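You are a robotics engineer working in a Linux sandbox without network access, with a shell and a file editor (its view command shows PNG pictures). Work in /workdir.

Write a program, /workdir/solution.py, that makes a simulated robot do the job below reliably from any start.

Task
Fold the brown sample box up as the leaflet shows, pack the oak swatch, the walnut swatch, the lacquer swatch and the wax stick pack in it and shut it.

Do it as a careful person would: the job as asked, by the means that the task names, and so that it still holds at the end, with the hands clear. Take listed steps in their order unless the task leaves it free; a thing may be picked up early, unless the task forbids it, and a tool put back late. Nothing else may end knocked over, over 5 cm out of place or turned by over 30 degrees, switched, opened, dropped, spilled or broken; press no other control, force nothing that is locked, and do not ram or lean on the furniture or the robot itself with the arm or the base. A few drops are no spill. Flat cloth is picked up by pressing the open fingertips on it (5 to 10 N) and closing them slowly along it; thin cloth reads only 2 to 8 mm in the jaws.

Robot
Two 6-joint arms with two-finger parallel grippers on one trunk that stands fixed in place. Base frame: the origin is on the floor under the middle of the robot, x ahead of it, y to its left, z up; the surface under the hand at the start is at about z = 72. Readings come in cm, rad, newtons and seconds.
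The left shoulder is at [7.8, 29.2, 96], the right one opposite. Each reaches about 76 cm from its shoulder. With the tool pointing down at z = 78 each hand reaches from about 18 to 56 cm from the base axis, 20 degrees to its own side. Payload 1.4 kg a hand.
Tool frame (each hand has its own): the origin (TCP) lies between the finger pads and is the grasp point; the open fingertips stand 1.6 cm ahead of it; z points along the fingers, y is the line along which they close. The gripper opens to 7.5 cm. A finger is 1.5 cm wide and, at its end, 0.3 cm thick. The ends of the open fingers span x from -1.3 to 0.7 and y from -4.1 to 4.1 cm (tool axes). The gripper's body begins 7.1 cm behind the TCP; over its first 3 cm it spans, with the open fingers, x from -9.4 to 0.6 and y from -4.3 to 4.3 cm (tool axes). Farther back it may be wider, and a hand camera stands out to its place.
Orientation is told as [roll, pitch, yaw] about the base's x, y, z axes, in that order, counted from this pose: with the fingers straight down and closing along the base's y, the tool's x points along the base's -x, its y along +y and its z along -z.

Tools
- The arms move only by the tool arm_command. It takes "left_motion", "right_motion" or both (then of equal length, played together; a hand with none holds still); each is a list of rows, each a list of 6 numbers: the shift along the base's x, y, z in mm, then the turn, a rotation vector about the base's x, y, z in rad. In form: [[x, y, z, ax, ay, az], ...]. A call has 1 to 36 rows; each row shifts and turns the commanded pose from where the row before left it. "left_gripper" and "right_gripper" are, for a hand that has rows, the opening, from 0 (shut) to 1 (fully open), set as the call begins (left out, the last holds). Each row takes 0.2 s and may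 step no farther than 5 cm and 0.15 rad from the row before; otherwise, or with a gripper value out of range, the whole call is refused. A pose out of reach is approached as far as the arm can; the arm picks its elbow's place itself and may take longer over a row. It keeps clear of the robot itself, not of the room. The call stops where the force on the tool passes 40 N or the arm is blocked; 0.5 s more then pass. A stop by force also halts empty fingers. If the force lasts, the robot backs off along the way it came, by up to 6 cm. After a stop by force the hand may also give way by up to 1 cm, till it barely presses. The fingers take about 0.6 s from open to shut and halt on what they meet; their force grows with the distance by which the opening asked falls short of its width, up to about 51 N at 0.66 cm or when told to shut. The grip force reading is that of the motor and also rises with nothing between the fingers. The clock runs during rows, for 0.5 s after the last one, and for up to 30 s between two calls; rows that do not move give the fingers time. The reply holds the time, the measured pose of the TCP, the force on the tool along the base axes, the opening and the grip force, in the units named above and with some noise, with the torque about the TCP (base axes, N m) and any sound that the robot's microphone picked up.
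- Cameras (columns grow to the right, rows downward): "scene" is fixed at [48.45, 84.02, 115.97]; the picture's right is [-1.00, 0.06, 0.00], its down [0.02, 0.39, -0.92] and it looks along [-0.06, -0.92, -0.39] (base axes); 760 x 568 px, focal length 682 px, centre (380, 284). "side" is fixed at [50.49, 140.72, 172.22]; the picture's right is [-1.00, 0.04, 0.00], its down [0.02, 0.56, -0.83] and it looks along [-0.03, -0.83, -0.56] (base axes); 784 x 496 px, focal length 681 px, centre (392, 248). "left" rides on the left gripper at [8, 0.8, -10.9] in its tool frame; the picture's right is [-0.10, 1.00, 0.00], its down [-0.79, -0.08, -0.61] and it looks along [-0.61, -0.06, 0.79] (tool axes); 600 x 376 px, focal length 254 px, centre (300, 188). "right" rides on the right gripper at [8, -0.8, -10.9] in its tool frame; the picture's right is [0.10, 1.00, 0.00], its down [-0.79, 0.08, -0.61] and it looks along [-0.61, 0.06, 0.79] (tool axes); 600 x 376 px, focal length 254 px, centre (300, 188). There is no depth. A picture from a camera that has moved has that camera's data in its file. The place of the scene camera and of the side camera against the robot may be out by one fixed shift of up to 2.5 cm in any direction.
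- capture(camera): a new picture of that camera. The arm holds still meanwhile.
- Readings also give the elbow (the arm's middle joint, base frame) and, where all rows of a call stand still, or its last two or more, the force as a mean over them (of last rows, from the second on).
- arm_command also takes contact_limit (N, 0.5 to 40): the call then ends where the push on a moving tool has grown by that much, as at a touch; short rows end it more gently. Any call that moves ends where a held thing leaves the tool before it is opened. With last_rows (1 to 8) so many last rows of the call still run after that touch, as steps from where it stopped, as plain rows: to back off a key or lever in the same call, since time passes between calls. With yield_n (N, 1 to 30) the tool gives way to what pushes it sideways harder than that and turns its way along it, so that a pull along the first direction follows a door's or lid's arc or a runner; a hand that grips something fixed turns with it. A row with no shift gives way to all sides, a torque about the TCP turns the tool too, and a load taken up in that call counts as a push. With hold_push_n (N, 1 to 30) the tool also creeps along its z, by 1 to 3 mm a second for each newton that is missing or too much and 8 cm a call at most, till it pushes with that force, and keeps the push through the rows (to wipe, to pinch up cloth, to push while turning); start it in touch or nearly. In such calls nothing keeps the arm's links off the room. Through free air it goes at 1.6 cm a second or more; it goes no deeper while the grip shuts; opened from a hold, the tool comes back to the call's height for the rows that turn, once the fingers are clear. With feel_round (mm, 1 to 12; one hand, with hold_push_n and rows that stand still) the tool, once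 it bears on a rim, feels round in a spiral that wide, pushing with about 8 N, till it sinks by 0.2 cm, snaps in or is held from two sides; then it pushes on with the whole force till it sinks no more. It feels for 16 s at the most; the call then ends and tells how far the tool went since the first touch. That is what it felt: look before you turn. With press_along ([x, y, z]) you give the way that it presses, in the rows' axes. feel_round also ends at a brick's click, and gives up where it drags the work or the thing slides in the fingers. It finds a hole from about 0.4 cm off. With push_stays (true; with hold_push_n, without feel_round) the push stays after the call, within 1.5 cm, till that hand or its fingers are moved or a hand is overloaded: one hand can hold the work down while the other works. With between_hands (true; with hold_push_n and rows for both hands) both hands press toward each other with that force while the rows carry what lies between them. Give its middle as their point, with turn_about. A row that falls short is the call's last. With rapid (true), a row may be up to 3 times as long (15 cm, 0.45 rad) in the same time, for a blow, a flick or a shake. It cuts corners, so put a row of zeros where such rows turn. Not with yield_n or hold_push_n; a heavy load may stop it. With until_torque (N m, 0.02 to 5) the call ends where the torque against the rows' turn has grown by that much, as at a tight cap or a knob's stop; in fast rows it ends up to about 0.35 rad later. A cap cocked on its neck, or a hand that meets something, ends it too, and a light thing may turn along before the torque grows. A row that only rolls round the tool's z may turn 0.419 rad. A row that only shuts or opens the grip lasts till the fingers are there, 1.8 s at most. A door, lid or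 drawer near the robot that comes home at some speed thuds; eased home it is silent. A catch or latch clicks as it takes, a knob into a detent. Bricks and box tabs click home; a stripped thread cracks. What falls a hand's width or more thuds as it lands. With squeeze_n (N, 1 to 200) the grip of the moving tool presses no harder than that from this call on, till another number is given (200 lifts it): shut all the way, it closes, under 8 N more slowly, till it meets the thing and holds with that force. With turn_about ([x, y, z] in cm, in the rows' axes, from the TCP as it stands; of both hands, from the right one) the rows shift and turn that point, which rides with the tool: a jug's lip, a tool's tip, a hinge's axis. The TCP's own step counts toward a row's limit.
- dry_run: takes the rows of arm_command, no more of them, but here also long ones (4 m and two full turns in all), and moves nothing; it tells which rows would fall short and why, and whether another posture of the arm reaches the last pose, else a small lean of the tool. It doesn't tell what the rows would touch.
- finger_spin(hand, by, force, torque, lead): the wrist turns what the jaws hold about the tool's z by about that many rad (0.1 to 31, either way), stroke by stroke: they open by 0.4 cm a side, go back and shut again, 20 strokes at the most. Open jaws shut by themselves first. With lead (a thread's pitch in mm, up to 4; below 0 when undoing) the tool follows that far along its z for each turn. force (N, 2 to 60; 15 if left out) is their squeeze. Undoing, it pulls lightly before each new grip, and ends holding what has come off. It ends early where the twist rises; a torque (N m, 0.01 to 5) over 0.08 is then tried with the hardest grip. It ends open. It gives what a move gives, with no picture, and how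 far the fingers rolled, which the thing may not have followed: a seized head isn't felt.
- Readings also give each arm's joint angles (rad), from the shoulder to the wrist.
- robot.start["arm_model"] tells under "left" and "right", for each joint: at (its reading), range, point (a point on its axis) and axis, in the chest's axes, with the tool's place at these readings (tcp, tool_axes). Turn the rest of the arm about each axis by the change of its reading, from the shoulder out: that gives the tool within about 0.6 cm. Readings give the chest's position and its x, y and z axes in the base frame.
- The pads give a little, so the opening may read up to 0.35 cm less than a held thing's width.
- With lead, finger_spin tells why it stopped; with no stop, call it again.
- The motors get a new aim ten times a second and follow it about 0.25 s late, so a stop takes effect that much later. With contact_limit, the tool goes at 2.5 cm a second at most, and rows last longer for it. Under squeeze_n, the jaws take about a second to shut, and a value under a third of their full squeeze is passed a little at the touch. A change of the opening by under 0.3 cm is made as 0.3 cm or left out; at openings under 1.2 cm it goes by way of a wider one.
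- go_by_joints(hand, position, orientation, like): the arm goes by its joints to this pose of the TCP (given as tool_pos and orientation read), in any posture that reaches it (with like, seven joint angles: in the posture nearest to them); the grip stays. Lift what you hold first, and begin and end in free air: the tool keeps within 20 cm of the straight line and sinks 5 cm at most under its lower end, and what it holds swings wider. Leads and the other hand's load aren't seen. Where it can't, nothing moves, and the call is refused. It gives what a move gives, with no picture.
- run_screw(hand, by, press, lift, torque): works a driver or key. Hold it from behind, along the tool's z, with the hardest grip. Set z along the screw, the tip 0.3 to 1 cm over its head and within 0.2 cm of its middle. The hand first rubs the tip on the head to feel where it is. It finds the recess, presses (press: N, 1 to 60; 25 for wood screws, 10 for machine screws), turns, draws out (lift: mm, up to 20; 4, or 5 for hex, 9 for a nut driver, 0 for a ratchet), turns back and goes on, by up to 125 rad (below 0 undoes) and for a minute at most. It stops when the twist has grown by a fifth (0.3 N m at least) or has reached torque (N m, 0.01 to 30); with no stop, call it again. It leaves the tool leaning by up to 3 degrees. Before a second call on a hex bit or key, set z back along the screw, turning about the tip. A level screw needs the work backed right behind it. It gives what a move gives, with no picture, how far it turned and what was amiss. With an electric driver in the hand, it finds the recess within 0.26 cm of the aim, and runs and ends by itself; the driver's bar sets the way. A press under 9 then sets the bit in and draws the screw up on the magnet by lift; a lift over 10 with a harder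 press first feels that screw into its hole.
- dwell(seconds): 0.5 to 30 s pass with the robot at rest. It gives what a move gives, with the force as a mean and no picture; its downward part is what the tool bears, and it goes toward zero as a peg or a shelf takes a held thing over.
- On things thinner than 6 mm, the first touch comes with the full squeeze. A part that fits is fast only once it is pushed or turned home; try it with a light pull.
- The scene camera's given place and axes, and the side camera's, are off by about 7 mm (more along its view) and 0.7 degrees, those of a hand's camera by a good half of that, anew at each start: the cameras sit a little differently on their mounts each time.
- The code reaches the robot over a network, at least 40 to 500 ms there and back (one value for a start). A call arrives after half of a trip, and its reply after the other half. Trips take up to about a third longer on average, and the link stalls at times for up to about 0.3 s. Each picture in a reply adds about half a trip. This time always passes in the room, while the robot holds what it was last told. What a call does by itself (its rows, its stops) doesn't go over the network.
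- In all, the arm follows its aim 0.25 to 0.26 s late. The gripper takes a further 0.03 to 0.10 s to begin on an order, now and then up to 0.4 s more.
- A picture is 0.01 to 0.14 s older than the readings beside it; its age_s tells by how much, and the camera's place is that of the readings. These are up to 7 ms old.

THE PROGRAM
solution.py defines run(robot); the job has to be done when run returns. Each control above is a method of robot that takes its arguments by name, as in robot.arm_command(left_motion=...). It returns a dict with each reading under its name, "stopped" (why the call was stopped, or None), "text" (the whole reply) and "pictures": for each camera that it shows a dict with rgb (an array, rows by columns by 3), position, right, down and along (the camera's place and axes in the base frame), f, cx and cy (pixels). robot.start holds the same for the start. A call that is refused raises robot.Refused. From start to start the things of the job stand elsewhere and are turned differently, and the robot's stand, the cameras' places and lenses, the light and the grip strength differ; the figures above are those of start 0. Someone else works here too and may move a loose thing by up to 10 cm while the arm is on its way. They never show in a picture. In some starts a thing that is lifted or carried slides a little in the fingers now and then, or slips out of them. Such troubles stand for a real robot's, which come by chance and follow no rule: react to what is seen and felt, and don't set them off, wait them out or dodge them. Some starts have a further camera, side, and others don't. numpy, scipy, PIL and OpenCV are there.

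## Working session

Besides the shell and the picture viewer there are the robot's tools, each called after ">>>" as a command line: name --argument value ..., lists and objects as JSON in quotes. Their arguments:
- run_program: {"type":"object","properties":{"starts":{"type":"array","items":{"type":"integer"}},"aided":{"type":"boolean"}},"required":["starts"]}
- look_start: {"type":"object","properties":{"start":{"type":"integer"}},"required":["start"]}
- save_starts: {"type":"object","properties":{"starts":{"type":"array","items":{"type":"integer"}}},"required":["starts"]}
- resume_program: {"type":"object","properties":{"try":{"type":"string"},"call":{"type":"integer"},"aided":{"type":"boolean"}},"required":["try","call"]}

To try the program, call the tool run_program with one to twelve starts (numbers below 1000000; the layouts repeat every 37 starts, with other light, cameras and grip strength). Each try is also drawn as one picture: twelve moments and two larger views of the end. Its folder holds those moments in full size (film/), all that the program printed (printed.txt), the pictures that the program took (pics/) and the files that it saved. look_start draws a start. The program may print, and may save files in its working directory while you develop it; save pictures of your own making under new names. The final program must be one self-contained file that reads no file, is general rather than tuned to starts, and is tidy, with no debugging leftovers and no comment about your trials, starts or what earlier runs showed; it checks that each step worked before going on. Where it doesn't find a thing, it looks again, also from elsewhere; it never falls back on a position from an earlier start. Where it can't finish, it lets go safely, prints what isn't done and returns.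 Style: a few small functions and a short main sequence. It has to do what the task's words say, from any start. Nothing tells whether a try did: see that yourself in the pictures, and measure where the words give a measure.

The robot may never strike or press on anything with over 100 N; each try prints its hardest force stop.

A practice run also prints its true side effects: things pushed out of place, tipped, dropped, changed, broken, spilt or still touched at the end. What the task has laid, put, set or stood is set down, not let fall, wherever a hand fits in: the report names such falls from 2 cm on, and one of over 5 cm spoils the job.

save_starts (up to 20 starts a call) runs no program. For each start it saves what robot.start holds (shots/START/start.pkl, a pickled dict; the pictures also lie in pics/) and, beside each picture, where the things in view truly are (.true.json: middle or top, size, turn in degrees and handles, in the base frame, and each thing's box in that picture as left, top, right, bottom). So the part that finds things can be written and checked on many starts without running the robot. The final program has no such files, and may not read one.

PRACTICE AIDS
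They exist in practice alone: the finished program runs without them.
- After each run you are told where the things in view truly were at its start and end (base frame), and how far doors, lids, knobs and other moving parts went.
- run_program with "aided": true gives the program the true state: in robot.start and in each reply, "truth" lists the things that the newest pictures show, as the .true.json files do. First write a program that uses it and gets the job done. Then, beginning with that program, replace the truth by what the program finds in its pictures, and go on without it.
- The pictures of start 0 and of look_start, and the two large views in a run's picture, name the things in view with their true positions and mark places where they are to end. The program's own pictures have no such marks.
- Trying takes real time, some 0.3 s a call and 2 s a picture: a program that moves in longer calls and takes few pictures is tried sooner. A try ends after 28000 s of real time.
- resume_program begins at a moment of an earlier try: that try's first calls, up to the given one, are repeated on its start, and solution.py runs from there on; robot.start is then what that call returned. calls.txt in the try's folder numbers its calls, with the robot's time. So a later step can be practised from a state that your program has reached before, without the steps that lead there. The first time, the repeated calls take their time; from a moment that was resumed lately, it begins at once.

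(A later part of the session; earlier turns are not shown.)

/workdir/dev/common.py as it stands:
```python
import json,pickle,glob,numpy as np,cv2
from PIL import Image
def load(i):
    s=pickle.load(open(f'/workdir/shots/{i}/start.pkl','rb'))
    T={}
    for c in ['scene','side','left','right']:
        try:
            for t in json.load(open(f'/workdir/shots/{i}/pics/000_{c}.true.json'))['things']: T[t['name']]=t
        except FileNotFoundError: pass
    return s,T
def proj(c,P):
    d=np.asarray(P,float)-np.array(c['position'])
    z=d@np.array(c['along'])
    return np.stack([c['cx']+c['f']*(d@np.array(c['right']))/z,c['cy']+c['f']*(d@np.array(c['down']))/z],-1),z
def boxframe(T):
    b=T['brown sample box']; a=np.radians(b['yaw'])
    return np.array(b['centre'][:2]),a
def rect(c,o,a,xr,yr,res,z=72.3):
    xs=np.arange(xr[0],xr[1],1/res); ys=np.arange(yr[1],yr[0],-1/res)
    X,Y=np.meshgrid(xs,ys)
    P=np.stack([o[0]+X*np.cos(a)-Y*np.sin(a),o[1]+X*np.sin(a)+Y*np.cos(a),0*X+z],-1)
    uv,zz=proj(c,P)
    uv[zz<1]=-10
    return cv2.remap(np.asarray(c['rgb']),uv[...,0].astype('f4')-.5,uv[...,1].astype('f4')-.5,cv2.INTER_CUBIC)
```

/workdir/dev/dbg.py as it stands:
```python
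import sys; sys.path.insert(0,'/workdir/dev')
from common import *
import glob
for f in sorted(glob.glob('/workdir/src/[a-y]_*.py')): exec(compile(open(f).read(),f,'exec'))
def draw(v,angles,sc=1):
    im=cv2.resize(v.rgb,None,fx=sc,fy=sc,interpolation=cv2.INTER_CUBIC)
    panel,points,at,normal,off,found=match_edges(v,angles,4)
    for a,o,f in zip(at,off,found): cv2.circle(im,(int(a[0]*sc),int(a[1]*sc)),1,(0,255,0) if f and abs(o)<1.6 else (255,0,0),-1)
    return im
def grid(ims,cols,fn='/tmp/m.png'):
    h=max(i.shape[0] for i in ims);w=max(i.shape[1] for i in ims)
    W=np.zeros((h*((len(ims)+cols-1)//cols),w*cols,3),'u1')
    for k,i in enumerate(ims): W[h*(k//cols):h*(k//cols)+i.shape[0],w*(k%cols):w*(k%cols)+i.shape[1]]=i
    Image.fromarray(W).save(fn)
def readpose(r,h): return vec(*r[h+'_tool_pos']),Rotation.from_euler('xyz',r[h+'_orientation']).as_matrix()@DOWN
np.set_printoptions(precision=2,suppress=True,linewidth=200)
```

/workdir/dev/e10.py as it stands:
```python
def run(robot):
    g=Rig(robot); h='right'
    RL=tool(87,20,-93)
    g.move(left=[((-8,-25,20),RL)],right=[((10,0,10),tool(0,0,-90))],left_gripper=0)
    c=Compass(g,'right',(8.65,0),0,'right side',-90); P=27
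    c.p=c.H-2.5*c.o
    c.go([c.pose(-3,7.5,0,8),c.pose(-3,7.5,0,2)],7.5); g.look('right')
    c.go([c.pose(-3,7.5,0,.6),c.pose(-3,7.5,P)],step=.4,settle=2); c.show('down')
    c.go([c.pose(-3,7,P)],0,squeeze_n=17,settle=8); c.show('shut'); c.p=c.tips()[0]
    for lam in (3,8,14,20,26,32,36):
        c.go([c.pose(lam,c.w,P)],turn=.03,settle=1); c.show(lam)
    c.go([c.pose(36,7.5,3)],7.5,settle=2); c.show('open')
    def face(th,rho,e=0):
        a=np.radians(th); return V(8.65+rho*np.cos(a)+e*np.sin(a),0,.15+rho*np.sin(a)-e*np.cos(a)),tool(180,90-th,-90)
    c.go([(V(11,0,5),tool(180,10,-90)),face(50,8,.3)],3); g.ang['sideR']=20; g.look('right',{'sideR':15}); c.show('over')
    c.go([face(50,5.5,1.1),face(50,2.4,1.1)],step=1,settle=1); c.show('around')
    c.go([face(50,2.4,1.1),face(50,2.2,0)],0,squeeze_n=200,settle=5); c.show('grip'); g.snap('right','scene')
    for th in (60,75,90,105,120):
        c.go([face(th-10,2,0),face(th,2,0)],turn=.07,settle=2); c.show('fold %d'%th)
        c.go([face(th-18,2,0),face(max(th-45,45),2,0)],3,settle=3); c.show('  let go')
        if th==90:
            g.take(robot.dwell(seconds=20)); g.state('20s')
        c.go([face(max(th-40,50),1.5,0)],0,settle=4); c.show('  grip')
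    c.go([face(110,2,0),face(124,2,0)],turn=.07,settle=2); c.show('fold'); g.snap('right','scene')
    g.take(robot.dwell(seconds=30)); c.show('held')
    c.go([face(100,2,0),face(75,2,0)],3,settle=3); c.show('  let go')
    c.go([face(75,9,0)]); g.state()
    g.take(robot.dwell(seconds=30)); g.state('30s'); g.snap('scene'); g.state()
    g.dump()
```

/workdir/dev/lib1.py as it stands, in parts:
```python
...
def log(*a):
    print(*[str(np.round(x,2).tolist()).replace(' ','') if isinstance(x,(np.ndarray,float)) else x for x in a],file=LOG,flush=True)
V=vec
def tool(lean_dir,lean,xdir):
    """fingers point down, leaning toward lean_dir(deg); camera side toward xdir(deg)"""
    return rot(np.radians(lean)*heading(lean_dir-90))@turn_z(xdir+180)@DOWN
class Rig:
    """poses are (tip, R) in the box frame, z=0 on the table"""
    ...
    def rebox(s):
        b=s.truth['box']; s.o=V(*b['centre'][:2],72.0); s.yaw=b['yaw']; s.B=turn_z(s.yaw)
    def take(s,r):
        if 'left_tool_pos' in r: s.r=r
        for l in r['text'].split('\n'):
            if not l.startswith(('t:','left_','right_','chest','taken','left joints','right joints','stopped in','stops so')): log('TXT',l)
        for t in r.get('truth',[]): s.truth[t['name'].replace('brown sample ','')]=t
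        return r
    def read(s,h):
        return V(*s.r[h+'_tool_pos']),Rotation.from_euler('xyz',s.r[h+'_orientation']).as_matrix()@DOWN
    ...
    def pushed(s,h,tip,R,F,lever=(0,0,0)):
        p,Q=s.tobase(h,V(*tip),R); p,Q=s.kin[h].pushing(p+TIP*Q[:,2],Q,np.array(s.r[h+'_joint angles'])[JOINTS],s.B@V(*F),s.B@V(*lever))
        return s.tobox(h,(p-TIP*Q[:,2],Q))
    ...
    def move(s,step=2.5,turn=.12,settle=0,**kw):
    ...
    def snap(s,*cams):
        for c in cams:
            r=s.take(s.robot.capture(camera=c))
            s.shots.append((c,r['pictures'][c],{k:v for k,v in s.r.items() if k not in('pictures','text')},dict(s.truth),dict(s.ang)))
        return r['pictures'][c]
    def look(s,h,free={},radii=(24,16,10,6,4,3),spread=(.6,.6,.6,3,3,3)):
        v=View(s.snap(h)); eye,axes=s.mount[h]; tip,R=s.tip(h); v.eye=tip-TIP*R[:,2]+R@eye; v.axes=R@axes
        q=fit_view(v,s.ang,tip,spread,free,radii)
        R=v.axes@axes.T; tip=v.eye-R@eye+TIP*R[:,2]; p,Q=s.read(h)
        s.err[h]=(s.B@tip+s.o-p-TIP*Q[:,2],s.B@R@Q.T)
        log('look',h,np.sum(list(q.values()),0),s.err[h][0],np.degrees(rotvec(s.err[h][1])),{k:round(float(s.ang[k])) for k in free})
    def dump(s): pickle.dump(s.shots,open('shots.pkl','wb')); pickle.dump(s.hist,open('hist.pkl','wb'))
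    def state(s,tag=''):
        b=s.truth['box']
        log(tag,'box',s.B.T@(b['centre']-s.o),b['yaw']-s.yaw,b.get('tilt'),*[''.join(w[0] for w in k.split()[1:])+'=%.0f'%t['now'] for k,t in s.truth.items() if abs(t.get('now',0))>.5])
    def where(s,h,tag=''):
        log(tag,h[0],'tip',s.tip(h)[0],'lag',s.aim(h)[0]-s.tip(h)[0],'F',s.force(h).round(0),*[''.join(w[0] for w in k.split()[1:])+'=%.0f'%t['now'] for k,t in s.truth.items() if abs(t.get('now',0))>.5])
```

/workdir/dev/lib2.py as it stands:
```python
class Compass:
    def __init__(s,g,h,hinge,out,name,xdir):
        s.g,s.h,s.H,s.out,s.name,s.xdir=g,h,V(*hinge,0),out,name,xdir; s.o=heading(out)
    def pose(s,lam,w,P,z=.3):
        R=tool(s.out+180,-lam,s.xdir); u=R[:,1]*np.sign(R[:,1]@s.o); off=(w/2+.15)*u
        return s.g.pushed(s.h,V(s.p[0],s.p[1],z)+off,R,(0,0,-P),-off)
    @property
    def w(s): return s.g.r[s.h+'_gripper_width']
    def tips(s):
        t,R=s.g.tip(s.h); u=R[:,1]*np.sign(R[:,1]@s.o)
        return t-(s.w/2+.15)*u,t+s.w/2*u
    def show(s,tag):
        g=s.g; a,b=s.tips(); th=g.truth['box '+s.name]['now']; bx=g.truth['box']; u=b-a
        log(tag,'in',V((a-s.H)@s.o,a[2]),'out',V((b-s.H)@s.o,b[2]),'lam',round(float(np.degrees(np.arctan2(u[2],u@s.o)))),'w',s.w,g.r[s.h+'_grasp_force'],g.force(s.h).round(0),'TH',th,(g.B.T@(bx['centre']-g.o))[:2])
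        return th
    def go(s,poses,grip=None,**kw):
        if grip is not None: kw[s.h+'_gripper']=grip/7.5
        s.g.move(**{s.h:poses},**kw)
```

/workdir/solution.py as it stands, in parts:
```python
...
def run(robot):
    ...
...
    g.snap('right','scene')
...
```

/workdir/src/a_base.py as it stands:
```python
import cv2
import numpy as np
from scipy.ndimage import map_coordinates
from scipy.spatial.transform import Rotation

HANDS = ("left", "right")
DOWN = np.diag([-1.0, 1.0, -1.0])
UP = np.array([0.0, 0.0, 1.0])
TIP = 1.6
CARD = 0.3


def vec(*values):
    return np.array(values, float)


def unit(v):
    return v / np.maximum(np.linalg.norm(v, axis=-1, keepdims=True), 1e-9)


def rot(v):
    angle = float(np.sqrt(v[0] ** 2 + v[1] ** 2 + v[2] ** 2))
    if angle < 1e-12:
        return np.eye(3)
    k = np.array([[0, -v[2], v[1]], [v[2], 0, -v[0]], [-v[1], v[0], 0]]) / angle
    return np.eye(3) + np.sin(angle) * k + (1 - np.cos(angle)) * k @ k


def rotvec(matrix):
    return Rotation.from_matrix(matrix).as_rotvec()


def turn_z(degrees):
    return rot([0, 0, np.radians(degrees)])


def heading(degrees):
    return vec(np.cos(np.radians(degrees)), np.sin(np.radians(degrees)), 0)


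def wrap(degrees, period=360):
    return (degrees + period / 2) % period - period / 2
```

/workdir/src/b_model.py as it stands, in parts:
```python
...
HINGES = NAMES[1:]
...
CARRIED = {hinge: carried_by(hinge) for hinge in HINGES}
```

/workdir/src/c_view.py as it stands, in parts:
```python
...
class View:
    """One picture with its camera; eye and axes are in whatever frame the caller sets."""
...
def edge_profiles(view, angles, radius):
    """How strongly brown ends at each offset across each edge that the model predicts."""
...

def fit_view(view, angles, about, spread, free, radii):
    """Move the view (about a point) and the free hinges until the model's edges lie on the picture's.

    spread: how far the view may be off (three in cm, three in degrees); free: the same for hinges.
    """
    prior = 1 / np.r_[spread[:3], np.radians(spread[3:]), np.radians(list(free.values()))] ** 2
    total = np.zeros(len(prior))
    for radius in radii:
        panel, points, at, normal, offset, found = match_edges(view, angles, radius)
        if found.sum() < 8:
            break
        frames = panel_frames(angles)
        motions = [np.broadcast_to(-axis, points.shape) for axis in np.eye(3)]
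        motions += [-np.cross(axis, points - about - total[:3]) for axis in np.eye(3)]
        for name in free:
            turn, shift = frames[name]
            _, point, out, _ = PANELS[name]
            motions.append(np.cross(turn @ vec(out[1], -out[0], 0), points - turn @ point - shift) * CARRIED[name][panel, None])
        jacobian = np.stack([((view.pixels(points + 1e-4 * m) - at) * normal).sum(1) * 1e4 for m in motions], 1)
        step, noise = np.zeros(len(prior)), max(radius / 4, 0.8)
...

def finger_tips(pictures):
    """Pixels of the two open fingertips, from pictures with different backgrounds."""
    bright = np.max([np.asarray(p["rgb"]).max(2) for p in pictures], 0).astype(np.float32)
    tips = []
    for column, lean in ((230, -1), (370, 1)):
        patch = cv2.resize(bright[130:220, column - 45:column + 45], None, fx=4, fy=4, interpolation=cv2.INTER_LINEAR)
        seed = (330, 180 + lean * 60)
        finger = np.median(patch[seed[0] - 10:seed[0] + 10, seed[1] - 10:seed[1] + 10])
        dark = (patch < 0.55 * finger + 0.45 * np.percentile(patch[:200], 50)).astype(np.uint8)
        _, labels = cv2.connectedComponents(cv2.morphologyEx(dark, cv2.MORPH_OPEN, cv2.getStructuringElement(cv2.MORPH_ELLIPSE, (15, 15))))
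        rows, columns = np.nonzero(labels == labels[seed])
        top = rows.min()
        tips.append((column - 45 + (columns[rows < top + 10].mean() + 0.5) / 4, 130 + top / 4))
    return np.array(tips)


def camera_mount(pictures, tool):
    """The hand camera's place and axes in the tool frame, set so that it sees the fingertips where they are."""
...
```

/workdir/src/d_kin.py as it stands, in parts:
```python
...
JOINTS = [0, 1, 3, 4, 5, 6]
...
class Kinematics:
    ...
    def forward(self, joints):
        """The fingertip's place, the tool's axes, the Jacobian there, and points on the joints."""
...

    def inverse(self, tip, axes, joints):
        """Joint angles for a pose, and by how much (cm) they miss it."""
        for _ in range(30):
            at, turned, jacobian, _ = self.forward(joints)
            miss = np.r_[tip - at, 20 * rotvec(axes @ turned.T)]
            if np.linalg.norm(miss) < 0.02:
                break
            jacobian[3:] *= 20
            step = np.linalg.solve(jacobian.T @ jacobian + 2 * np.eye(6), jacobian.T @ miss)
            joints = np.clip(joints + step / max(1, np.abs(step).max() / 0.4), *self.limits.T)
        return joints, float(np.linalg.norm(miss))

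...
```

```bash
cd /workdir; tail -n +11 $(dev/last)/log.txt
```

```text
open in [-0.06,1.21] out [5.85,5.99] lam 39 w 7.45 0.0 [0.0,1.0,4.0] TH 16.8 [0.14,-0.01]
look right [154,183] [0.15,-0.55,0.56] [2.13,0.33,-1.93] {'sideR': 17}
over in [4.63,7.62] out [7.21,5.48] lam -40 w 3.2 0.1 [-1.0,-0.0,0.0] TH 16.8 [-0.36,-0.05]
around in [1.33,2.51] out [3.66,0.54] lam -40 w 2.9 0.1 [1.0,0.0,0.0] TH 16.5 [-0.5,-0.04]
grip in [0.63,2.84] out [0.9,2.58] lam -43 w 0.23 55.1 [1.0,-0.0,2.0] TH 42.4 [-2.33,0.05]
fold 60 in [-0.28,3.29] out [0.03,3.08] lam -34 w 0.23 54.7 [1.0,-1.0,5.0] TH 51.8 [-2.9,0.08]
  let go in [0.51,2.64] out [2.75,0.41] lam -45 w 3.02 0.0 [0.0,-0.0,-0.0] TH 23.9 [-3.61,0.12]
  grip in [1.14,1.35] out [1.25,1.26] lam -40 w 0.0 39.2 [1.0,0.0,0.0] TH 23.9 [-3.61,0.12]
fold 75 in [0.47,2.37] out [0.62,2.33] lam -15 w 0.0 39.2 [-0.0,-1.0,0.0] TH 22.8 [-4.03,0.14]
  let go in [0.26,2.85] out [2.49,0.63] lam -45 w 3.0 0.0 [1.0,0.0,-0.0] TH 22.0 [-4.03,0.14]
  grip in [1.01,1.39] out [1.13,1.29] lam -40 w 0.0 42.3 [-0.0,-0.0,-0.0] TH 22.0 [-4.03,0.14]
fold 90 in [0.13,2.4] out [0.28,2.4] lam 0 w 0.0 42.6 [0.0,-0.0,1.0] TH 22.0 [-4.66,0.24]
  let go in [0.23,2.96] out [2.46,0.73] lam -45 w 3.0 0.0 [-1.0,-0.0,-0.0] TH 21.8 [-6.64,0.35]
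20s box [-6.64,0.35,0.2] -10.0 0 rs=22
  grip in [1.1,1.32] out [1.21,1.22] lam -40 w 0.0 43.0 [-0.0,1.0,-1.0] TH 21.8 [-6.64,0.35]
fold 105 in [-0.65,2.36] out [-0.51,2.39] lam 15 w 0.0 42.0 [2.0,-2.0,0.0] TH 21.8 [-6.64,0.35]
  let go in [-0.41,2.71] out [2.33,1.15] lam -30 w 3.0 0.0 [-1.0,1.0,-0.0] TH 18.7 [-7.6,0.96]
  grip in [0.49,1.89] out [0.63,1.82] lam -26 w 0.0 42.6 [0.0,-0.0,1.0] TH 18.7 [-7.6,0.96]
fold 120 in [-1.21,2.21] out [-1.08,2.28] lam 30 w 0.0 42.4 [1.0,-0.0,2.0] TH 18.7 [-7.6,0.96]
  let go in [-0.92,2.52] out [2.13,1.73] lam -15 w 3.0 0.0 [-0.0,-1.0,-0.0] TH 17.6 [-8.36,1.22]
  grip in [0.12,1.99] out [0.27,1.96] lam -10 w 0.0 42.3 [1.0,1.0,-0.0] TH 17.6 [-8.36,1.22]
fold in [-1.26,2.07] out [-1.13,2.15] lam 34 w 0.0 42.5 [1.0,-1.0,-0.0] TH 17.6 [-8.36,1.22]
held in [-1.29,2.05] out [-1.17,2.13] lam 34 w 0.0 41.9 [0.0,-0.0,1.0] TH 17.6 [-8.36,1.22]
  let go in [-1.09,2.53] out [1.96,1.75] lam -14 w 3.0 0.1 [-1.0,0.0,-1.0] TH 18.2 [-8.64,1.23]
 box [-8.64,1.23,0.1] -16.0 0 rs=18
30s box [-8.64,1.23,0.1] -16.0 0 rs=18
 box [-8.64,1.23,0.1] -16.0 0 rs=18
```

```bash
cd /workdir
cat > dev/e11.py <<'EOF'
def run(robot):
    g=Rig(robot); h='right'
    RL=tool(87,20,-93)
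    g.move(left=[((-8,-25,20),RL)],right=[((10,0,10),tool(0,0,-90))],left_gripper=0)
    c=Compass(g,'right',(8.65,0),0,'right side',-90); P=27
    c.p=c.H-2.5*c.o
    c.go([c.pose(-3,7.5,0,8),c.pose(-3,7.5,0,2)],7.5); g.look('right')
    c.go([c.pose(-3,7.5,0,.6),c.pose(-3,7.5,P)],step=.4,settle=2)
    c.go([c.pose(-3,7,P)],0,squeeze_n=17,settle=8); c.p=c.tips()[0]
    for lam in (8,20,26,32,36):
        c.go([c.pose(lam,c.w,P)],turn=.03,settle=1)
    c.show('top')
    c.go([c.pose(36,7.5,3)],7.5,settle=2); c.show('open')
    def face(th,rho,e=0,phi=None):
        a=np.radians(th); return V(8.65+rho*np.cos(a)+e*np.sin(a),0,.15+rho*np.sin(a)-e*np.cos(a)),tool(180,90-(phi or th),-90)
    def outer(x,z,w,phi=48):
        R=tool(180,90-phi,-90); return V(8.65+x,0,z)-w/2*R[:,1]*np.sign(R[0,1]),R
    def relook(th):
        g.rebox(); g.ang['sideR']=th; g.look('right',{'sideR':15})
    c.go([(V(11,0,5),tool(180,10,-90)),outer(6.5,3,3)],3); relook(17)
    c.go([outer(5.5,.3,3),outer(3.3,.3,3)],step=.7,settle=1); c.show('around')
    c.go([outer(3.2,.3,2.5),outer(3,.5,1.5),outer(2.7,1.2,.6),face(48,2.8)],0,squeeze_n=200,settle=3); c.show('grip'); g.snap('right')
    for th in (60,75,90):
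        c.go([face(th,2.9)],turn=.07,settle=2); c.show('fold %d'%th); log(g.r['right_wrist_torque'])
    c.go([face(70,2.9),face(52,2.9)],turn=.07); c.go([face(52,2.9),face(52,7)],4); th=c.show('  let go'); relook(th)
    c.go([face(th,1.2)],step=1,settle=1); c.go([face(th,1.2)],0,settle=4); c.show('grip')
    for t in (75,90,105,115,124):
        c.go([face(t,1.2)],turn=.07,settle=2); c.show('fold %d'%t); log(g.r['right_wrist_torque'])
    g.snap('right','scene')
    g.take(robot.dwell(seconds=20)); c.show('held'); log(g.r['right_wrist_torque'])
    c.go([face(100,1.2),face(76,1.2)],turn=.07); c.go([face(76,1.2),face(76,7)],4); th=c.show('  let go')
    g.take(robot.dwell(seconds=20)); th=c.show('20s')
    R=tool(0,0,180)
    def edge(t,F,gam,r=4.7):
        return g.pushed(h,face(t,r)[0],R,(-F*np.sin(np.radians(gam)),0,-F*np.cos(np.radians(gam))))
    c.go([edge(th,0,0,7)],0); relook(th)
    c.go([edge(th,0,0,5),edge(th,5,15)],step=.5,settle=2); g.where(h,'edge')
    for t,F,gam in ((th+5,8,25),(90,12,25),(100,14,25),(110,15,20),(120,16,15),(130,17,10),(140,18,5),(150,19,0)):
        c.go([edge(t,F,gam)],step=.4,settle=2); g.where(h,'edge %d'%t); g.state()
    g.snap('right','scene')
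    c.go([edge(130,8,10),edge(110,3,10),edge(95,0,0),edge(90,0,0,9)],step=.7); g.state('rest')
    g.rebox()
    c.go([((0,0,3),R),g.pushed(h,(0,0,.3),R,(0,0,-15))],step=1,settle=2); g.where(h)
    for x in (2,4,6,8,10):
        c.go([g.pushed(h,(x,0,.3),R,(0,0,-15))],step=.4,settle=0); g.where(h); g.state()
    c.go([((6,0,9),R)])
    g.dump()
EOF
dev/mk dev/lib2.py dev/e11.py
```

```text
(no output)
```

>>> run_program --starts '[34]' --aided true

```text
start 34: the program ran to its end; ended at 143 s after 56 calls; force stops 0; side effects: none; picture: runs/018_start34/film.png
truly, at the start (base frame, cm): brown sample box middle [45.2, -12.7, 72.1], turned -132.0 degrees; oak swatch middle [58.6, 12.5, 72.9], turned 31.0 degrees; brown sample box inside top [45.3, -12.8, 72.3], turned -132.0 degrees; walnut swatch middle [72.6, 20.4, 72.9], turned 53.0 degrees; lacquer swatch middle [65.1, -4.2, 72.9], turned 175.0 degrees; wax stick pack middle [71.1, 5.6, 72.9], turned -149.0 degrees; brown sample box right front ear middle [30.2, -13.9, 72.1], turned to -0.0 degrees (shut 90.0, open 0.0); brown sample box right side middle [37.8, -20.8, 72.1], turned to 0.0 degrees (shut 90.0, open 0.0); brown sample box front wall middle [37.8, -5.9, 72.1], turned to -0.0 degrees (shut 90.0, open 0.0); brown sample box wall top middle [35.8, -4.1, 72.1], turned to -0.0 degrees (shut 90.0, open 0.0); brown sample box inner wall middle [33.9, -2.4, 72.1], turned to 0.0 degrees (shut 90.0, open 0.0); brown sample box right back ear middle [45.2, -27.5, 72.1], turned to 0.0 degrees (shut 90.0, open 0.0); brown sample box back wall middle [52.6, -19.5, 72.1], turned to -0.0 degrees (shut 90.0, open 0.0); brown sample box left front ear middle [45.1, 2.3, 72.1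], turned to -0.0 degrees (shut 90.0, open 0.0); brown sample box left side middle [52.6, -4.6, 72.1], turned to 0.0 degrees (shut 90.0, open 0.0); brown sample box left back ear middle [60.0, -11.3, 72.1], turned to 0.0 degrees (shut 90.0, open 0.0)
truly, at the end (base frame, cm): brown sample box middle [38.8, -17.9, 72.2], turned -124.0 degrees; oak swatch middle [58.6, 12.5, 72.9], turned 31.0 degrees; brown sample box inside top [38.9, -18.0, 72.3], turned -124.0 degrees; walnut swatch middle [72.6, 20.4, 72.9], turned 53.0 degrees; lacquer swatch middle [65.1, -4.2, 72.9], turned 175.0 degrees; wax stick pack middle [71.1, 5.6, 72.9], turned -149.0 degrees; brown sample box right side middle [33.3, -26.2, 74.1], turned to 57.6 degrees (shut 90.0, open 0.0); brown sample box back wall middle [47.1, -23.4, 72.2], turned to -0.0 degrees (shut 90.0, open 0.0); brown sample box right back ear middle [41.6, -31.7, 74.1], turned to 0.0 degrees (shut 90.0, open 0.0); brown sample box front wall middle [30.4, -12.3, 72.2], turned to 0.5 degrees (shut 90.0, open 0.0); brown sample box left side middle [44.9, -8.7, 72.2], turned to 0.7 degrees (shut 90.0, open 0.0); brown sample box right front ear middle [24.8, -20.5, 74.1], turned to -0.6 degrees (shut 90.0, open 0.0); brown sample box wall top middle [28.2, -10.9, 72.2], turned to 0.0 degrees (shut 90.0, open 0.0); brown sample box left back ear middle [53.2, -14.3, 72.2], turned to 0.4 degrees (shut 90.0, open 0.0); brown sample box inner wall middle [26.0, -9.4, 72.2], turned to -0.0 degrees (shut 90.0, open 0.0); brown sample box left front ear middle [36.4, -3.1, 72.2], turned to 1.1 degrees (shut 90.0, open 0.0)
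truly, parts that move: brown sample box right front ear turns from 90 (shut) to 0 (open) degrees: -0 at the start, -0.6 to -0 on the way, -0.6 at the end; brown sample box right side turns from 90 (shut) to 0 (open) degrees: 0 at the start, 0 to 121.6 on the way, 57.6 at the end; brown sample box front wall turns from 90 (shut) to 0 (open) degrees: -0 at the start, -0 to 1.7 on the way, 0.5 at the end; brown sample box wall top turns from 90 (shut) to 0 (open) degrees: -0 at the start, -0 to -0 on the way, 0 at the end; brown sample box inner wall turns from 90 (shut) to 0 (open) degrees: 0 at the start, 0 to 0 on the way, -0 at the end; brown sample box right back ear turns from 90 (shut) to 0 (open) degrees: 0 at the start, 0 to 0 on the way, 0 at the end; brown sample box back wall turns from 90 (shut) to 0 (open) degrees: -0 at the start, -1.1 to 0.3 on the way, -0 at the end; brown sample box left front ear turns from 90 (shut) to 0 (open) degrees: -0 at the start, -0 to 1.1 on the way, 1.1 at the end
```

```bash
cd /workdir; cat $(dev/last)/log.txt
```

```text
look right [162,176] [0.32,0.08,0.23] [1.3,-0.91,-3.8] {}
top in [-0.25,0.85] out [3.3,3.58] lam 38 w 4.33 14.8 [2.0,2.0,28.0] TH 41.0 [0.14,-0.01]
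open in [-0.08,1.23] out [5.81,6.02] lam 39 w 7.45 0.0 [-0.0,2.0,5.0] TH 16.8 [0.14,-0.01]
look right [151,192] [0.16,-0.11,0.53] [2.35,0.37,-3.0] {'sideR': 18}
around in [1.18,2.56] out [3.52,0.46] lam -42 w 3.0 0.1 [0.0,-0.0,0.0] TH 16.8 [-0.14,0.0]
grip in [1.25,3.01] out [1.53,2.75] lam -44 w 0.23 54.5 [0.0,-1.0,0.0] TH 43.0 [-1.27,0.04]
fold 60 in [0.68,3.4] out [0.98,3.21] lam -33 w 0.2 54.9 [1.0,-1.0,3.0] TH 55.4 [-1.27,0.04]
[0.13, -0.18, 0.03]
fold 75 in [-0.24,4.03] out [0.09,3.92] lam -18 w 0.2 54.5 [0.0,1.0,2.0] TH 70.2 [-1.48,0.12]
[0.28, 0.0, 0.01]
fold 90 in [-1.13,4.45] out [-0.78,4.43] lam -3 w 0.2 55.0 [1.0,0.0,3.0] TH 85.5 [-1.41,0.19]
[0.31, 0.05, 0.07]
  let go in [2.57,7.04] out [5.85,4.49] lam -38 w 4.0 0.1 [-1.0,1.0,-2.0] TH 42.6 [-1.13,0.18]
look right [133,168] [0.03,-0.17,0.63] [2.23,0.44,-3.07] {'sideR': 43}
grip in [1.04,1.77] out [1.27,1.51] lam -48 w 0.2 55.1 [2.0,0.0,1.0] TH 42.0 [-0.21,0.08]
fold 75 in [-0.55,2.38] out [-0.21,2.28] lam -18 w 0.2 55.3 [0.0,1.0,1.0] TH 71.8 [-1.2,0.11]
[0.2, 0.03, 0.01]
fold 90 in [-1.0,2.73] out [-0.65,2.71] lam -3 w 0.2 55.2 [1.0,1.0,4.0] TH 86.1 [-1.2,0.11]
[0.34, 0.13, 0.05]
fold 105 in [-1.4,3.06] out [-1.06,3.13] lam 12 w 0.2 55.0 [1.0,1.0,6.0] TH 100.7 [-1.2,0.11]
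[0.47, 0.23, -0.03]
fold 115 in [-1.62,3.18] out [-1.29,3.31] lam 22 w 0.2 55.5 [-0.0,1.0,6.0] TH 110.9 [-1.13,0.04]
[0.47, 0.27, -0.11]
fold 124 in [-0.88,3.07] out [-0.59,3.25] lam 32 w 0.2 55.3 [0.0,0.0,5.0] TH 121.4 [0.11,-0.85]
[0.4, 0.23, -0.14]
held in [-0.83,3.04] out [-0.54,3.23] lam 32 w 0.2 55.2 [-0.0,-0.0,5.0] TH 121.6 [0.11,-0.85]
[0.37, 0.22, -0.13]
  let go in [-0.14,7.54] out [3.87,6.44] lam -15 w 4.0 0.0 [-1.0,0.0,-1.0] TH 72.0 [-0.65,-0.33]
20s in [-0.15,7.58] out [3.85,6.48] lam -15 w 4.0 0.0 [-0.0,0.0,-0.0] TH 72.0 [-0.65,-0.33]
TXT right hand out of reach, approached as far as the arm can: row 11 (row 11: joint 6 at its end (1 is at the shoulder); short by 0.1 cm and 0.087 rad)
look right [96,117] [0.33,-0.16,0.67] [2.03,-1.25,-4.26] {'sideR': 68}
TXT right hand out of reach, approached as far as the arm can: row 4 (row 4: joint 6 at its end (1 is at the shoulder); short by 0.6 cm and 0.017 rad)
edge r tip [11.16,0.56,5.93] lag [-1.06,-0.55,-1.91] F [-0.0,-0.0,0.0] rfe=-1 rs=72 fw=1 ls=1
edge 77 r tip [9.71,1.0,6.07] lag [-1.2,-0.67,-1.91] F [-0.0,0.0,0.0] rfe=-1 rs=72 fw=1 ls=1
 box [0.0,0.0,0.2] 0.0 0 rfe=-1 rs=72 fw=1 ls=1
TXT right hand out of reach, approached as far as the arm can: row 2 (row 2: joint 6 at its end (1 is at the shoulder); short by 0.5 cm and 0.017 rad)
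edge 90 r tip [9.35,1.17,6.0] lag [-2.47,-0.71,-2.08] F [1.0,-0.0,-0.0] rfe=-1 rs=72 fw=1 ls=1
 box [0.0,0.0,0.2] 0.0 0 rfe=-1 rs=72 fw=1 ls=1
edge 100 r tip [8.44,1.36,5.72] lag [-2.66,-0.84,-2.08] F [1.0,-0.0,0.0] rfe=-1 rs=72 fw=1 ls=1
 box [0.0,0.0,0.2] 0.0 0 rfe=-1 rs=72 fw=1 ls=1
TXT right hand out of reach, approached as far as the arm can: row 2 (row 2: joint 6 at its end (1 is at the shoulder); short by 0.4 cm and 0.017 rad)
edge 110 r tip [8.44,1.29,5.47] lag [-2.45,-1.0,-2.62] F [2.0,-1.0,0.0] rfe=-1 rs=72 fw=1 ls=1
 box [0.0,0.0,0.2] 0.0 0 rfe=-1 rs=72 fw=1 ls=1
edge 120 r tip [8.82,1.08,4.58] lag [-2.38,-1.06,-2.66] F [2.0,0.0,0.0] rfe=-1 rs=72 fw=1 ls=1
 box [0.0,0.0,0.2] 0.0 0 rfe=-1 rs=72 fw=1 ls=1
edge 130 r tip [9.21,0.96,3.76] lag [-2.05,-1.25,-2.89] F [0.0,-0.0,-1.0] rfe=-1 rs=62 fw=1 ls=1
 box [0.0,0.0,0.2] 0.0 0 rfe=-1 rs=62 fw=1 ls=1
edge 140 r tip [10.08,0.58,2.59] lag [-1.95,-1.22,-2.81] F [1.0,1.0,0.0] rfe=-1 rs=54 fw=1 ls=1
 box [0.92,-0.09,0.2] 1.0 0 rfe=-1 rs=54 fw=1 ls=1
edge 150 r tip [11.2,0.26,1.63] lag [-1.81,-1.3,-2.94] F [-1.0,-0.0,-0.0] rfe=-1 rs=54 fw=1 ls=1
 box [2.68,-0.19,0.2] 3.0 0 rfe=-1 rs=54 fw=1 ls=1
rest box [2.68,-0.19,0.2] 3.0 0 rfe=-1 rs=58 fw=1 ls=1
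 r tip [5.64,-0.02,0.73] lag [-1.7,-1.0,-3.73] F [2.0,-0.0,7.0] rfe=-1 rs=58 fw=1 lfe=1 ls=1
 r tip [6.17,0.19,0.71] lag [-0.37,-1.24,-3.43] F [-3.0,-0.0,4.0] rfe=-1 rs=58 fw=1 lfe=1 ls=1
 box [0.36,0.05,0.1] 1.0 0 rfe=-1 rs=58 fw=1 lfe=1 ls=1
 r tip [8.4,0.33,0.69] lag [-0.74,-1.42,-3.15] F [-1.0,0.0,1.0] rfe=-1 rs=58 fw=1 lfe=1 ls=1
 box [1.92,0.08,0.1] 3.0 0 rfe=-1 rs=58 fw=1 lfe=1 ls=1
 r tip [10.8,0.14,0.72] lag [-1.29,-1.27,-2.93] F [-2.0,0.0,1.0] rfe=-1 rs=57 fw=1 lfe=1 ls=1
 box [3.6,-0.18,0.2] 4.0 0 rfe=-1 rs=57 fw=1 lfe=1 ls=1
 r tip [13.2,-0.15,0.75] lag [-1.84,-1.03,-2.73] F [-2.0,0.0,0.0] rfe=-1 rs=54 fw=1 lfe=1 ls=1
 box [5.63,-0.54,0.2] 5.0 0 rfe=-1 rs=54 fw=1 lfe=1 ls=1
 r tip [15.32,-0.37,0.87] lag [-2.11,-0.86,-2.64] F [-0.0,-0.0,0.0] rfe=-1 rs=52 lfe=1 ls=1
 box [7.51,-1.02,0.2] 7.0 0 rfe=-1 rs=52 lfe=1 ls=1
```

```bash
cd /workdir
python3 - <<'EOF'
import sys; sys.path.insert(0,'dev')
exec(open('dev/dbg.py').read())
s,T=load(17)
for h in HANDS:
    k=Kinematics(s,h); print(h,k.limits.T,k.zero); print(k.forward(k.zero)[3],k.tip)
s2,_=load(5); k2=Kinematics(s2,'right'); print(k2.forward(k.zero)[0]-k.forward(k.zero)[0], s2['chest position'], s['chest position'])
# max away lean vs r and z
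for z in (72.3,78,90):
  out=[]
  for r in (18,22,26,30,34,38,42,46,50,54,58):
    ok=[]
    for lean in range(-80,61,4):
        R=rot([0,np.radians(lean),0])@DOWN
        q,m=k.inverse(vec(6+r,-30,z),R,vec(0,1.5,1.2,0.5,0,0)*0+k.zero*[0,1,1,1,0,0])
        if m<.1: ok.append(lean)
    out.append((r,min(ok),max(ok)) if ok else (r,))
  print(z,out)
print(s['text'][:600])
EOF
cat runs/018_start34/calls.txt | head -5
```

```text
left [[-2.58 -1.54  0.03 -1.54  0.03 -2.06]
 [ 3.02  2.06  3.05  1.54  3.11  2.06]] [0.33 0.31 1.57 1.28 1.57 0.33]
[[  6.    29.99  91.91]
 [  7.89  29.34  96.  ]
 [ 15.43  26.78 121.17]
 [ 39.26  18.67 119.61]
 [ 42.92  17.43 112.16]
 [ 39.14  18.7  108.68]] [34.55 18.7  94.03]
right [[-2.58 -1.54  0.03 -1.54  0.03 -2.06]
 [ 3.02  2.06  3.05  1.54  3.11  2.06]] [0.57 0.34 1.62 1.18 1.56 0.57]
[[  6.   -30.01  91.91]
 [  7.68 -28.93  96.  ]
 [ 15.02 -24.2  120.92]
 [ 35.99 -10.71 117.14]
 [ 39.32  -8.57 109.74]
 [ 35.99 -10.68 106.21]] [ 31.56 -10.6   91.52]
[ 0.    0.   -0.01] [-0.0, 0.0, 96.0] [-0.0, -0.01, 96.0]
72.3 [(18, -24, 60), (22, -36, 56), (26, -48, 48), (30, -52, 40), (34, -56, 32), (38, -60, 24), (42, -64, 16), (46, -68, 4), (50, -72, -4), (54, -80, -12), (58, -80, -20)]
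78 [(18, -32, 60), (22, -36, 52), (26, -44, 44), (30, -56, 36), (34, -64, 28), (38, -68, 20), (42, -72, 12), (46, -72, 4), (50, -76, -4), (54, -80, -12), (58, -80, -24)]
90 [(18, -56, 36), (22, -64, 32), (26, -64, 24), (30, -68, 20), (34, -76, 12), (38, -80, 8), (42, -80, 0), (46, -80, -4), (50, -80, -12), (54, -80, -20), (58, -80, -28)]
t: 0.0
left_tool_pos: [34.58, 18.74, 95.62]
left_orientation: [0.0, 0.012, 0.0]
left_contact_force: [0.0, -0.2, -0.3]
left_wrist_torque: [0.01, 0.0, -0.03]
left_gripper_width: 7.5
left_grasp_force: 0.1
left_joint angles: [0.328, 0.307, 0.0, 1.567, 1.281, 1.567, 0.328]
left_elbow: [15.41, 26.79, 121.19]
right_tool_pos: [31.57, -10.61, 93.11]
right_orientation: [0.007, 0.002, 0.003]
right_contact_force: [-1.3, -0.8, -0.1]
right_wrist_torque: [-0.04, -0.05, 0.0]
right_gripper_width: 7.5
right_grasp_force: 0.2
right_joint angles: [0.572, 0.337, 0.0, 1.625, 1.178, 1.564, 0.569]
right_elbow: [15.0, 
1 4.3 s arm_command
2 5.8 s arm_command
3 6.0 s capture
4 12.3 s arm_command
5 14.8 s arm_command
```

```bash
cd /workdir
python3 - <<'EOF'
s=open('/workdir/src/c_view.py').read()
s=s.replace('''def fit_view(view, angles, about, spread, free, radii):
    """Move the view (about a point) and the free hinges until the model's edges lie on the picture's.

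    spread: how far the view may be off (three in cm, three in degrees); free: the same for hinges.
    """''','''def fit_view(view, angles, about, spread, free, radii, unsure=()):
    """Move the view (about a point) and the free hinges until the model's edges lie on the picture's.

    spread: how far the view may be off (three in cm, three in degrees); free: the same for hinges.
    The panels that hang on the unsure hinges are left out.
    """''')
s=s.replace('''        if found.sum() < 8:
            break
''','''        for name in unsure:
            found &= ~CARRIED[name][panel]
        if found.sum() < 8:
            break
''')
s=s.replace('''def finger_tips(''','''def scan_hinge(view, angles, hinges, spread):
    """Set hinges that bend together to the angle, near the expected one, that the picture bears out best."""
    def support(change):
        trial = {**angles, **{name: angles[name] + change for name in hinges}}
        panel, _, _, _, _, drop = edge_profiles(view, trial, 3)
        seen = np.minimum(drop[CARRIED[hinges[0]][panel]].max(1, initial=0), 0.3) / 0.3
        return (seen - 0.4).sum() - (change / spread) ** 2

    change = max(np.linspace(-2 * spread, 2 * spread, 25), key=support)
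    for name in hinges:
        angles[name] += change


def finger_tips(''')
open('/workdir/src/c_view.py','w').write(s)
s=open('/workdir/src/a_base.py').read()
s=s.replace("UP = np.array([0.0, 0.0, 1.0])","X, Y, Z = np.eye(3)")
s+='''def tool_axes(back, camera):
    """The tool's axes when its body lies toward `back` of the fingertips and its camera toward `camera`."""
    z = -unit(back)
    x = unit(camera - (camera @ z) * z)
    return np.array([x, np.cross(z, x), z]).T


def leaning(toward, degrees):
    return np.cos(np.radians(degrees)) * Z + np.sin(np.radians(degrees)) * toward


class Failed(Exception):
    """A step did not work."""


'''
open('/workdir/src/a_base.py','w').write(s)
EOF
cat > src/e_cell.py <<'EOF'
# ---- The robot; poses are (fingertip, tool axes) in the box frame, whose z is 0 on the table ----

class Hand:
    def __init__(self, cell, name):
        self.cell, self.name = cell, name
        self.arm = Kinematics(cell.reply, name)
        self.offset, self.twist = np.zeros(3), np.eye(3)
        self.command = self.read()
        tip, axes = self.command
        self.mount = camera_mount([cell.reply["pictures"][name]], (tip - TIP * axes[:, 2], axes))

    def reading(self, key):
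        return np.array(self.cell.reply[f"{self.name}_{key}"])

    @property
    def width(self):
        return float(self.reading("gripper_width"))

    @property
    def joints(self):
        return self.reading("joint angles")[JOINTS]

    @property
    def force(self):
        return self.reading("contact_force") @ self.cell.turn

    def read(self):
        axes = Rotation.from_euler("xyz", self.reading("orientation")).as_matrix() @ DOWN
        return self.reading("tool_pos") + TIP * axes[:, 2], axes

    def to_box(self, pose):
        return (pose[0] + self.offset - self.cell.origin) @ self.cell.turn, self.cell.turn.T @ self.twist @ pose[1]

    def to_base(self, pose):
        return self.cell.turn @ pose[0] + self.cell.origin - self.offset, self.twist.T @ self.cell.turn @ pose[1]

    @property
    def pose(self):
        return self.to_box(self.read())

    @property
    def aim(self):
        return self.to_box(self.command)

    def finger(self, toward):
        """Where the inner edge of the fingertip on that side is."""
        tip, axes = self.pose
        return tip + axes[:, 1] * np.sign(axes[:, 1] @ toward) * self.width / 2

    def solve(self, pose, joints=None):
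        """Joint angles for a pose, or None if it is out of reach."""
        tip, axes = self.to_base(pose)
        joints, miss = self.arm.inverse(tip, axes, self.arm.guess(tip, axes) if joints is None else joints)
        return joints if miss < 0.15 else None

    def reaches(self, path):
        joints = None
        for pose in path:
            joints = self.solve(pose, joints)
            if joints is None:
                return False
        return True

    def pushing(self, pose, force, lever=(0, 0, 0)):
        turn = self.cell.turn
        return self.to_box(self.arm.pushing(*self.to_base(pose), self.joints, turn @ force, turn @ vec(*lever)))

    def rows(self, path, step, turn):
        rows, (tip, axes) = [], self.command
        for pose in path:
            new_tip, new_axes = self.to_base(pose)
            shift = new_tip - tip - TIP * (new_axes[:, 2] - axes[:, 2])
            spin = rotvec(new_axes @ axes.T)
            count = int(max(1, np.ceil(np.linalg.norm(shift) / step), np.ceil(np.linalg.norm(spin) / turn)))
            rows += [np.r_[10 * shift, spin] / count] * count
            tip, axes = new_tip, new_axes
        return rows

    def follow(self, rows):
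        tip, axes = self.command
        for row in rows:
            turned = rot(row[3:]) @ axes
            tip, axes = tip + row[:3] / 10 + TIP * (turned[:, 2] - axes[:, 2]), turned
        self.command = tip, axes

    def move(self, path, width=None, **options):
        self.cell.move({self: path}, {} if width is None else {self: width}, **options)

    def swing(self, joints, width=None):
        """Go through free air to these joint angles."""
        start, _ = self.arm.inverse(*self.command, self.joints)
        count = int(np.abs(joints - start).max() / 0.11) + 1
        path = [self.to_box(self.arm.forward(start + (joints - start) * (k + 1) / count)[:2]) for k in range(count)]
        self.move(path, width, step=4.5, turn=0.145)
        tip, axes = self.read()
        if np.linalg.norm(tip - self.command[0]) > 2 or np.linalg.norm(rotvec(axes @ self.command[1].T)) > 0.1:
            note("resync", self.name, tip - self.command[0])  # dev
            self.command = tip, axes

    def travel(self, pose, width=None):
        joints = self.solve(pose)
        if joints is None:
            raise Failed(f"the {self.name} hand cannot reach {np.round(pose[0])}")
        self.swing(joints, width)

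    def back_off(self, distance, width=None):
        """Draw the fingers back along themselves, without any push."""
        tip, axes = self.pose
        self.move([(tip, axes), (tip - distance * axes[:, 2], axes)], width)

    def park(self):
        side = 1 if self.name == "left" else -1
        tip = vec(27, 33 * side, 98)
        self.swing(self.arm.inverse(tip, DOWN, self.arm.guess(tip, DOWN))[0])

    def view(self):
        """A picture of the hand's camera, placed in the box frame."""
        view = View(self.cell.robot.capture(camera=self.name)["pictures"][self.name])
        tip, axes = self.pose
        view.eye, view.axes = tip + axes @ (self.mount[0] - TIP * Z), axes @ self.mount[1]
        return view

    def look(self, slid=0.0, **unsure):
        """Measure where the hand is against the box, and the hinges named (each with how unsure it is, in degrees).

        slid tells how far (cm) the box may have slid. Returns the share of each panel's edges that was found.
        """
        cell, view, (tip, axes) = self.cell, self.view(), self.pose
        before = dict(cell.angles), view.eye, view.axes  # dev
        spread = vec(0.5 + slid, 0.5 + slid, 0.5, 2, 2, 3 + 2 * slid)
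        fit_view(view, cell.angles, tip, spread, {}, (24, 16, 10, 6), [name for name in unsure if unsure[name] > 5])
        for name in unsure:
            if unsure[name] > 5:
                scan_hinge(view, cell.angles, [name], unsure[name])
        counts = fit_view(view, cell.angles, tip, spread / 2, dict.fromkeys(unsure, 6), (8, 6, 4, 3))
        seen_axes = view.axes @ self.mount[1].T
        seen = view.eye - seen_axes @ (self.mount[0] - TIP * Z)
        share = slid ** 2 / (slid ** 2 + 0.3 ** 2)
        anchor = cell.origin + cell.turn @ tip
        cell.turn = cell.turn @ rot(-share * rotvec(seen_axes @ axes.T)[2] * Z)
        cell.origin = anchor - cell.turn @ (tip + share * (seen - tip) * vec(1, 1, 0))
        read_tip, read_axes = self.read()
        self.offset, self.twist = cell.origin + cell.turn @ seen - read_tip, cell.turn @ seen_axes @ read_axes.T
        looked(self, view, before, slid, unsure, counts)  # dev
        return {name: good / max(total, 4) for name, (good, total) in counts.items()}


class Cell:
    def __init__(self, robot):
        self.robot, self.reply = robot, robot.start
        self.origin, self.turn = vec(0, 0, 72), np.eye(3)
        self.angles = dict.fromkeys(HINGES, 0.0)
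        self.left, self.right = Hand(self, "left"), Hand(self, "right")

    def move(self, paths, widths, step=2.5, turn=0.12, settle=0, **options):
        """Move the hands through their poses; the widths are in cm."""
        rows = {hand: hand.rows(path, step, turn) for hand, path in paths.items()}
        count = max(max(map(len, rows.values())) + settle, 1)
        options.update({hand.name + "_gripper": min(max(width / 7.5, 0), 1) for hand, width in widths.items()})
        for start in range(0, count, 36):
            part = {hand: (own + [np.zeros(6)] * count)[start:min(start + 36, count)] for hand, own in rows.items()}
            motions = {hand.name + "_motion": [row.tolist() for row in own] for hand, own in part.items()}
            self.reply = self.robot.arm_command(**motions, **options)
            for hand, own in part.items():
                hand.follow(own)
            if self.reply["stopped"] or "out of reach" in self.reply["text"]:
                for hand in part:
                    if self.reply["stopped"] or hand.name + " hand out of reach" in self.reply["text"]:
                        hand.command = hand.read()
                raise Failed(self.reply["stopped"] or "a pose was out of reach")


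EOF
python3 - <<'EOF'
s=open('/workdir/src/d_kin.py').read()
s=s.replace('''    def inverse(''','''    def guess(self, tip, axes):
        """Joint angles from which to search for a pose."""
        out = unit((tip - 15 * axes[:, 2] - self.points[0]) * vec(1, 1, 0))
        plain = tool_axes(-axes[:, 2], np.cross(np.cross(Z, out), axes[:, 2]))
        roll = np.arctan2(axes[:, 0] @ plain[:, 1], axes[:, 0] @ plain[:, 0])
        return vec(np.arctan2(out[1], out[0]), 0.6, 1.2, 0.8, 1.57, np.clip(roll, -2, 2))

    def inverse(''')
open('/workdir/src/d_kin.py','w').write(s)
EOF
python3 - <<'EOF'
import sys; sys.path.insert(0,'/workdir/dev')
exec(open('/workdir/dev/dbg.py').read())
s,T=load(17); rng=np.random.default_rng(0)
import time
for h in HANDS:
    k=Kinematics(s,h); print(k.axes[0],k.axes[5])
    bad=0;n=0;t=time.time()
    while n<300:
        q=rng.uniform(k.limits[:,0],k.limits[:,1]); tip,ax,_,_=k.forward(q)
        if not(72<tip[2]<100 and tip[0]>18 and ax[2,2]<-.3 and q[2]<2.9): continue
        n+=1; g=k.guess(tip,ax); q2,m=k.inverse(tip,ax,g)
        if m>.15 or np.abs(q2-q).max()>.3:
            bad+=1
            if bad<6: print(q,g,q2,m)
    print(bad,(time.time()-t))
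EOF
```

```text
[ 0.  0. -1.] [0.01 0.   1.  ]
[ 0.82  1.09  1.68  1.34  2.54 -2.05] [-0.68  0.6   1.2   0.8   1.57  2.  ] [0.75 0.74 1.92 1.34 2.58 2.06] 42.4342770879182
[ 0.47  0.67  1.88 -0.36  1.77  2.  ] [-0.54  0.6   1.2   0.8   1.57 -2.  ] [ 0.57  0.76  2.07 -0.58  1.9  -2.06] 43.9853187725838
[ 2.74 -1.43  0.23 -1.45  2.08 -1.15] [ 0.31  0.6   1.2   0.8   1.57 -2.  ] [-0.34  0.76  1.67  0.18  1.1  -2.06] 44.51645986009403
[ 1.25 -0.22  2.78  1.01  2.66 -1.62] [-0.89  0.6   1.2   0.8   1.57  2.  ] [ 0.94 -1.32  3.01  1.12  2.69  2.06] 36.56971937134874
[ 2.29 -0.28  2.85  1.32  2.49 -0.43] [-1.63  0.6   1.2   0.8   1.57  1.7 ] [-2.58 -0.13  2.86  1.47  2.05  0.03] 19.599585086639607
98 2.211087465286255
[0. 0. 1.] [-0.    0.01 -1.  ]
[ 2.57 -1.25  0.15 -1.52  0.46  0.  ] [-0.63  0.6   1.2   0.8   1.57  2.  ] [-0.59  0.77  1.25  0.56  2.68  2.06] 21.246035995019184
[ 2.51  1.63  2.79 -0.09  1.39 -1.03] [-0.04  0.6   1.2   0.8   1.57  2.  ] [ 1.06  2.06  3.05 -1.54  2.72  2.06] 42.53432926794003
[-1.79  1.94  2.88 -0.62  0.73  1.36] [ 0.48  0.6   1.2   0.8   1.57 -2.  ] [ 1.96  1.77  3.04 -1.54  2.81 -0.81] 9.738533917002812
[ 2.75 -1.52  0.33 -0.87  0.88  1.98] [-0.48  0.6   1.2   0.8   1.57 -1.21] [-0.39  1.08  1.04 -0.06  2.26 -1.16] 0.002578125723964148
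[-1.41  1.57  0.05  1.36  0.68  1.12] [-1.32  0.6   1.2   0.8   1.57  1.27] [-1.41  1.38  0.44  1.15  0.68  1.12] 0.01729897589346981
7 1.5551068782806396
```

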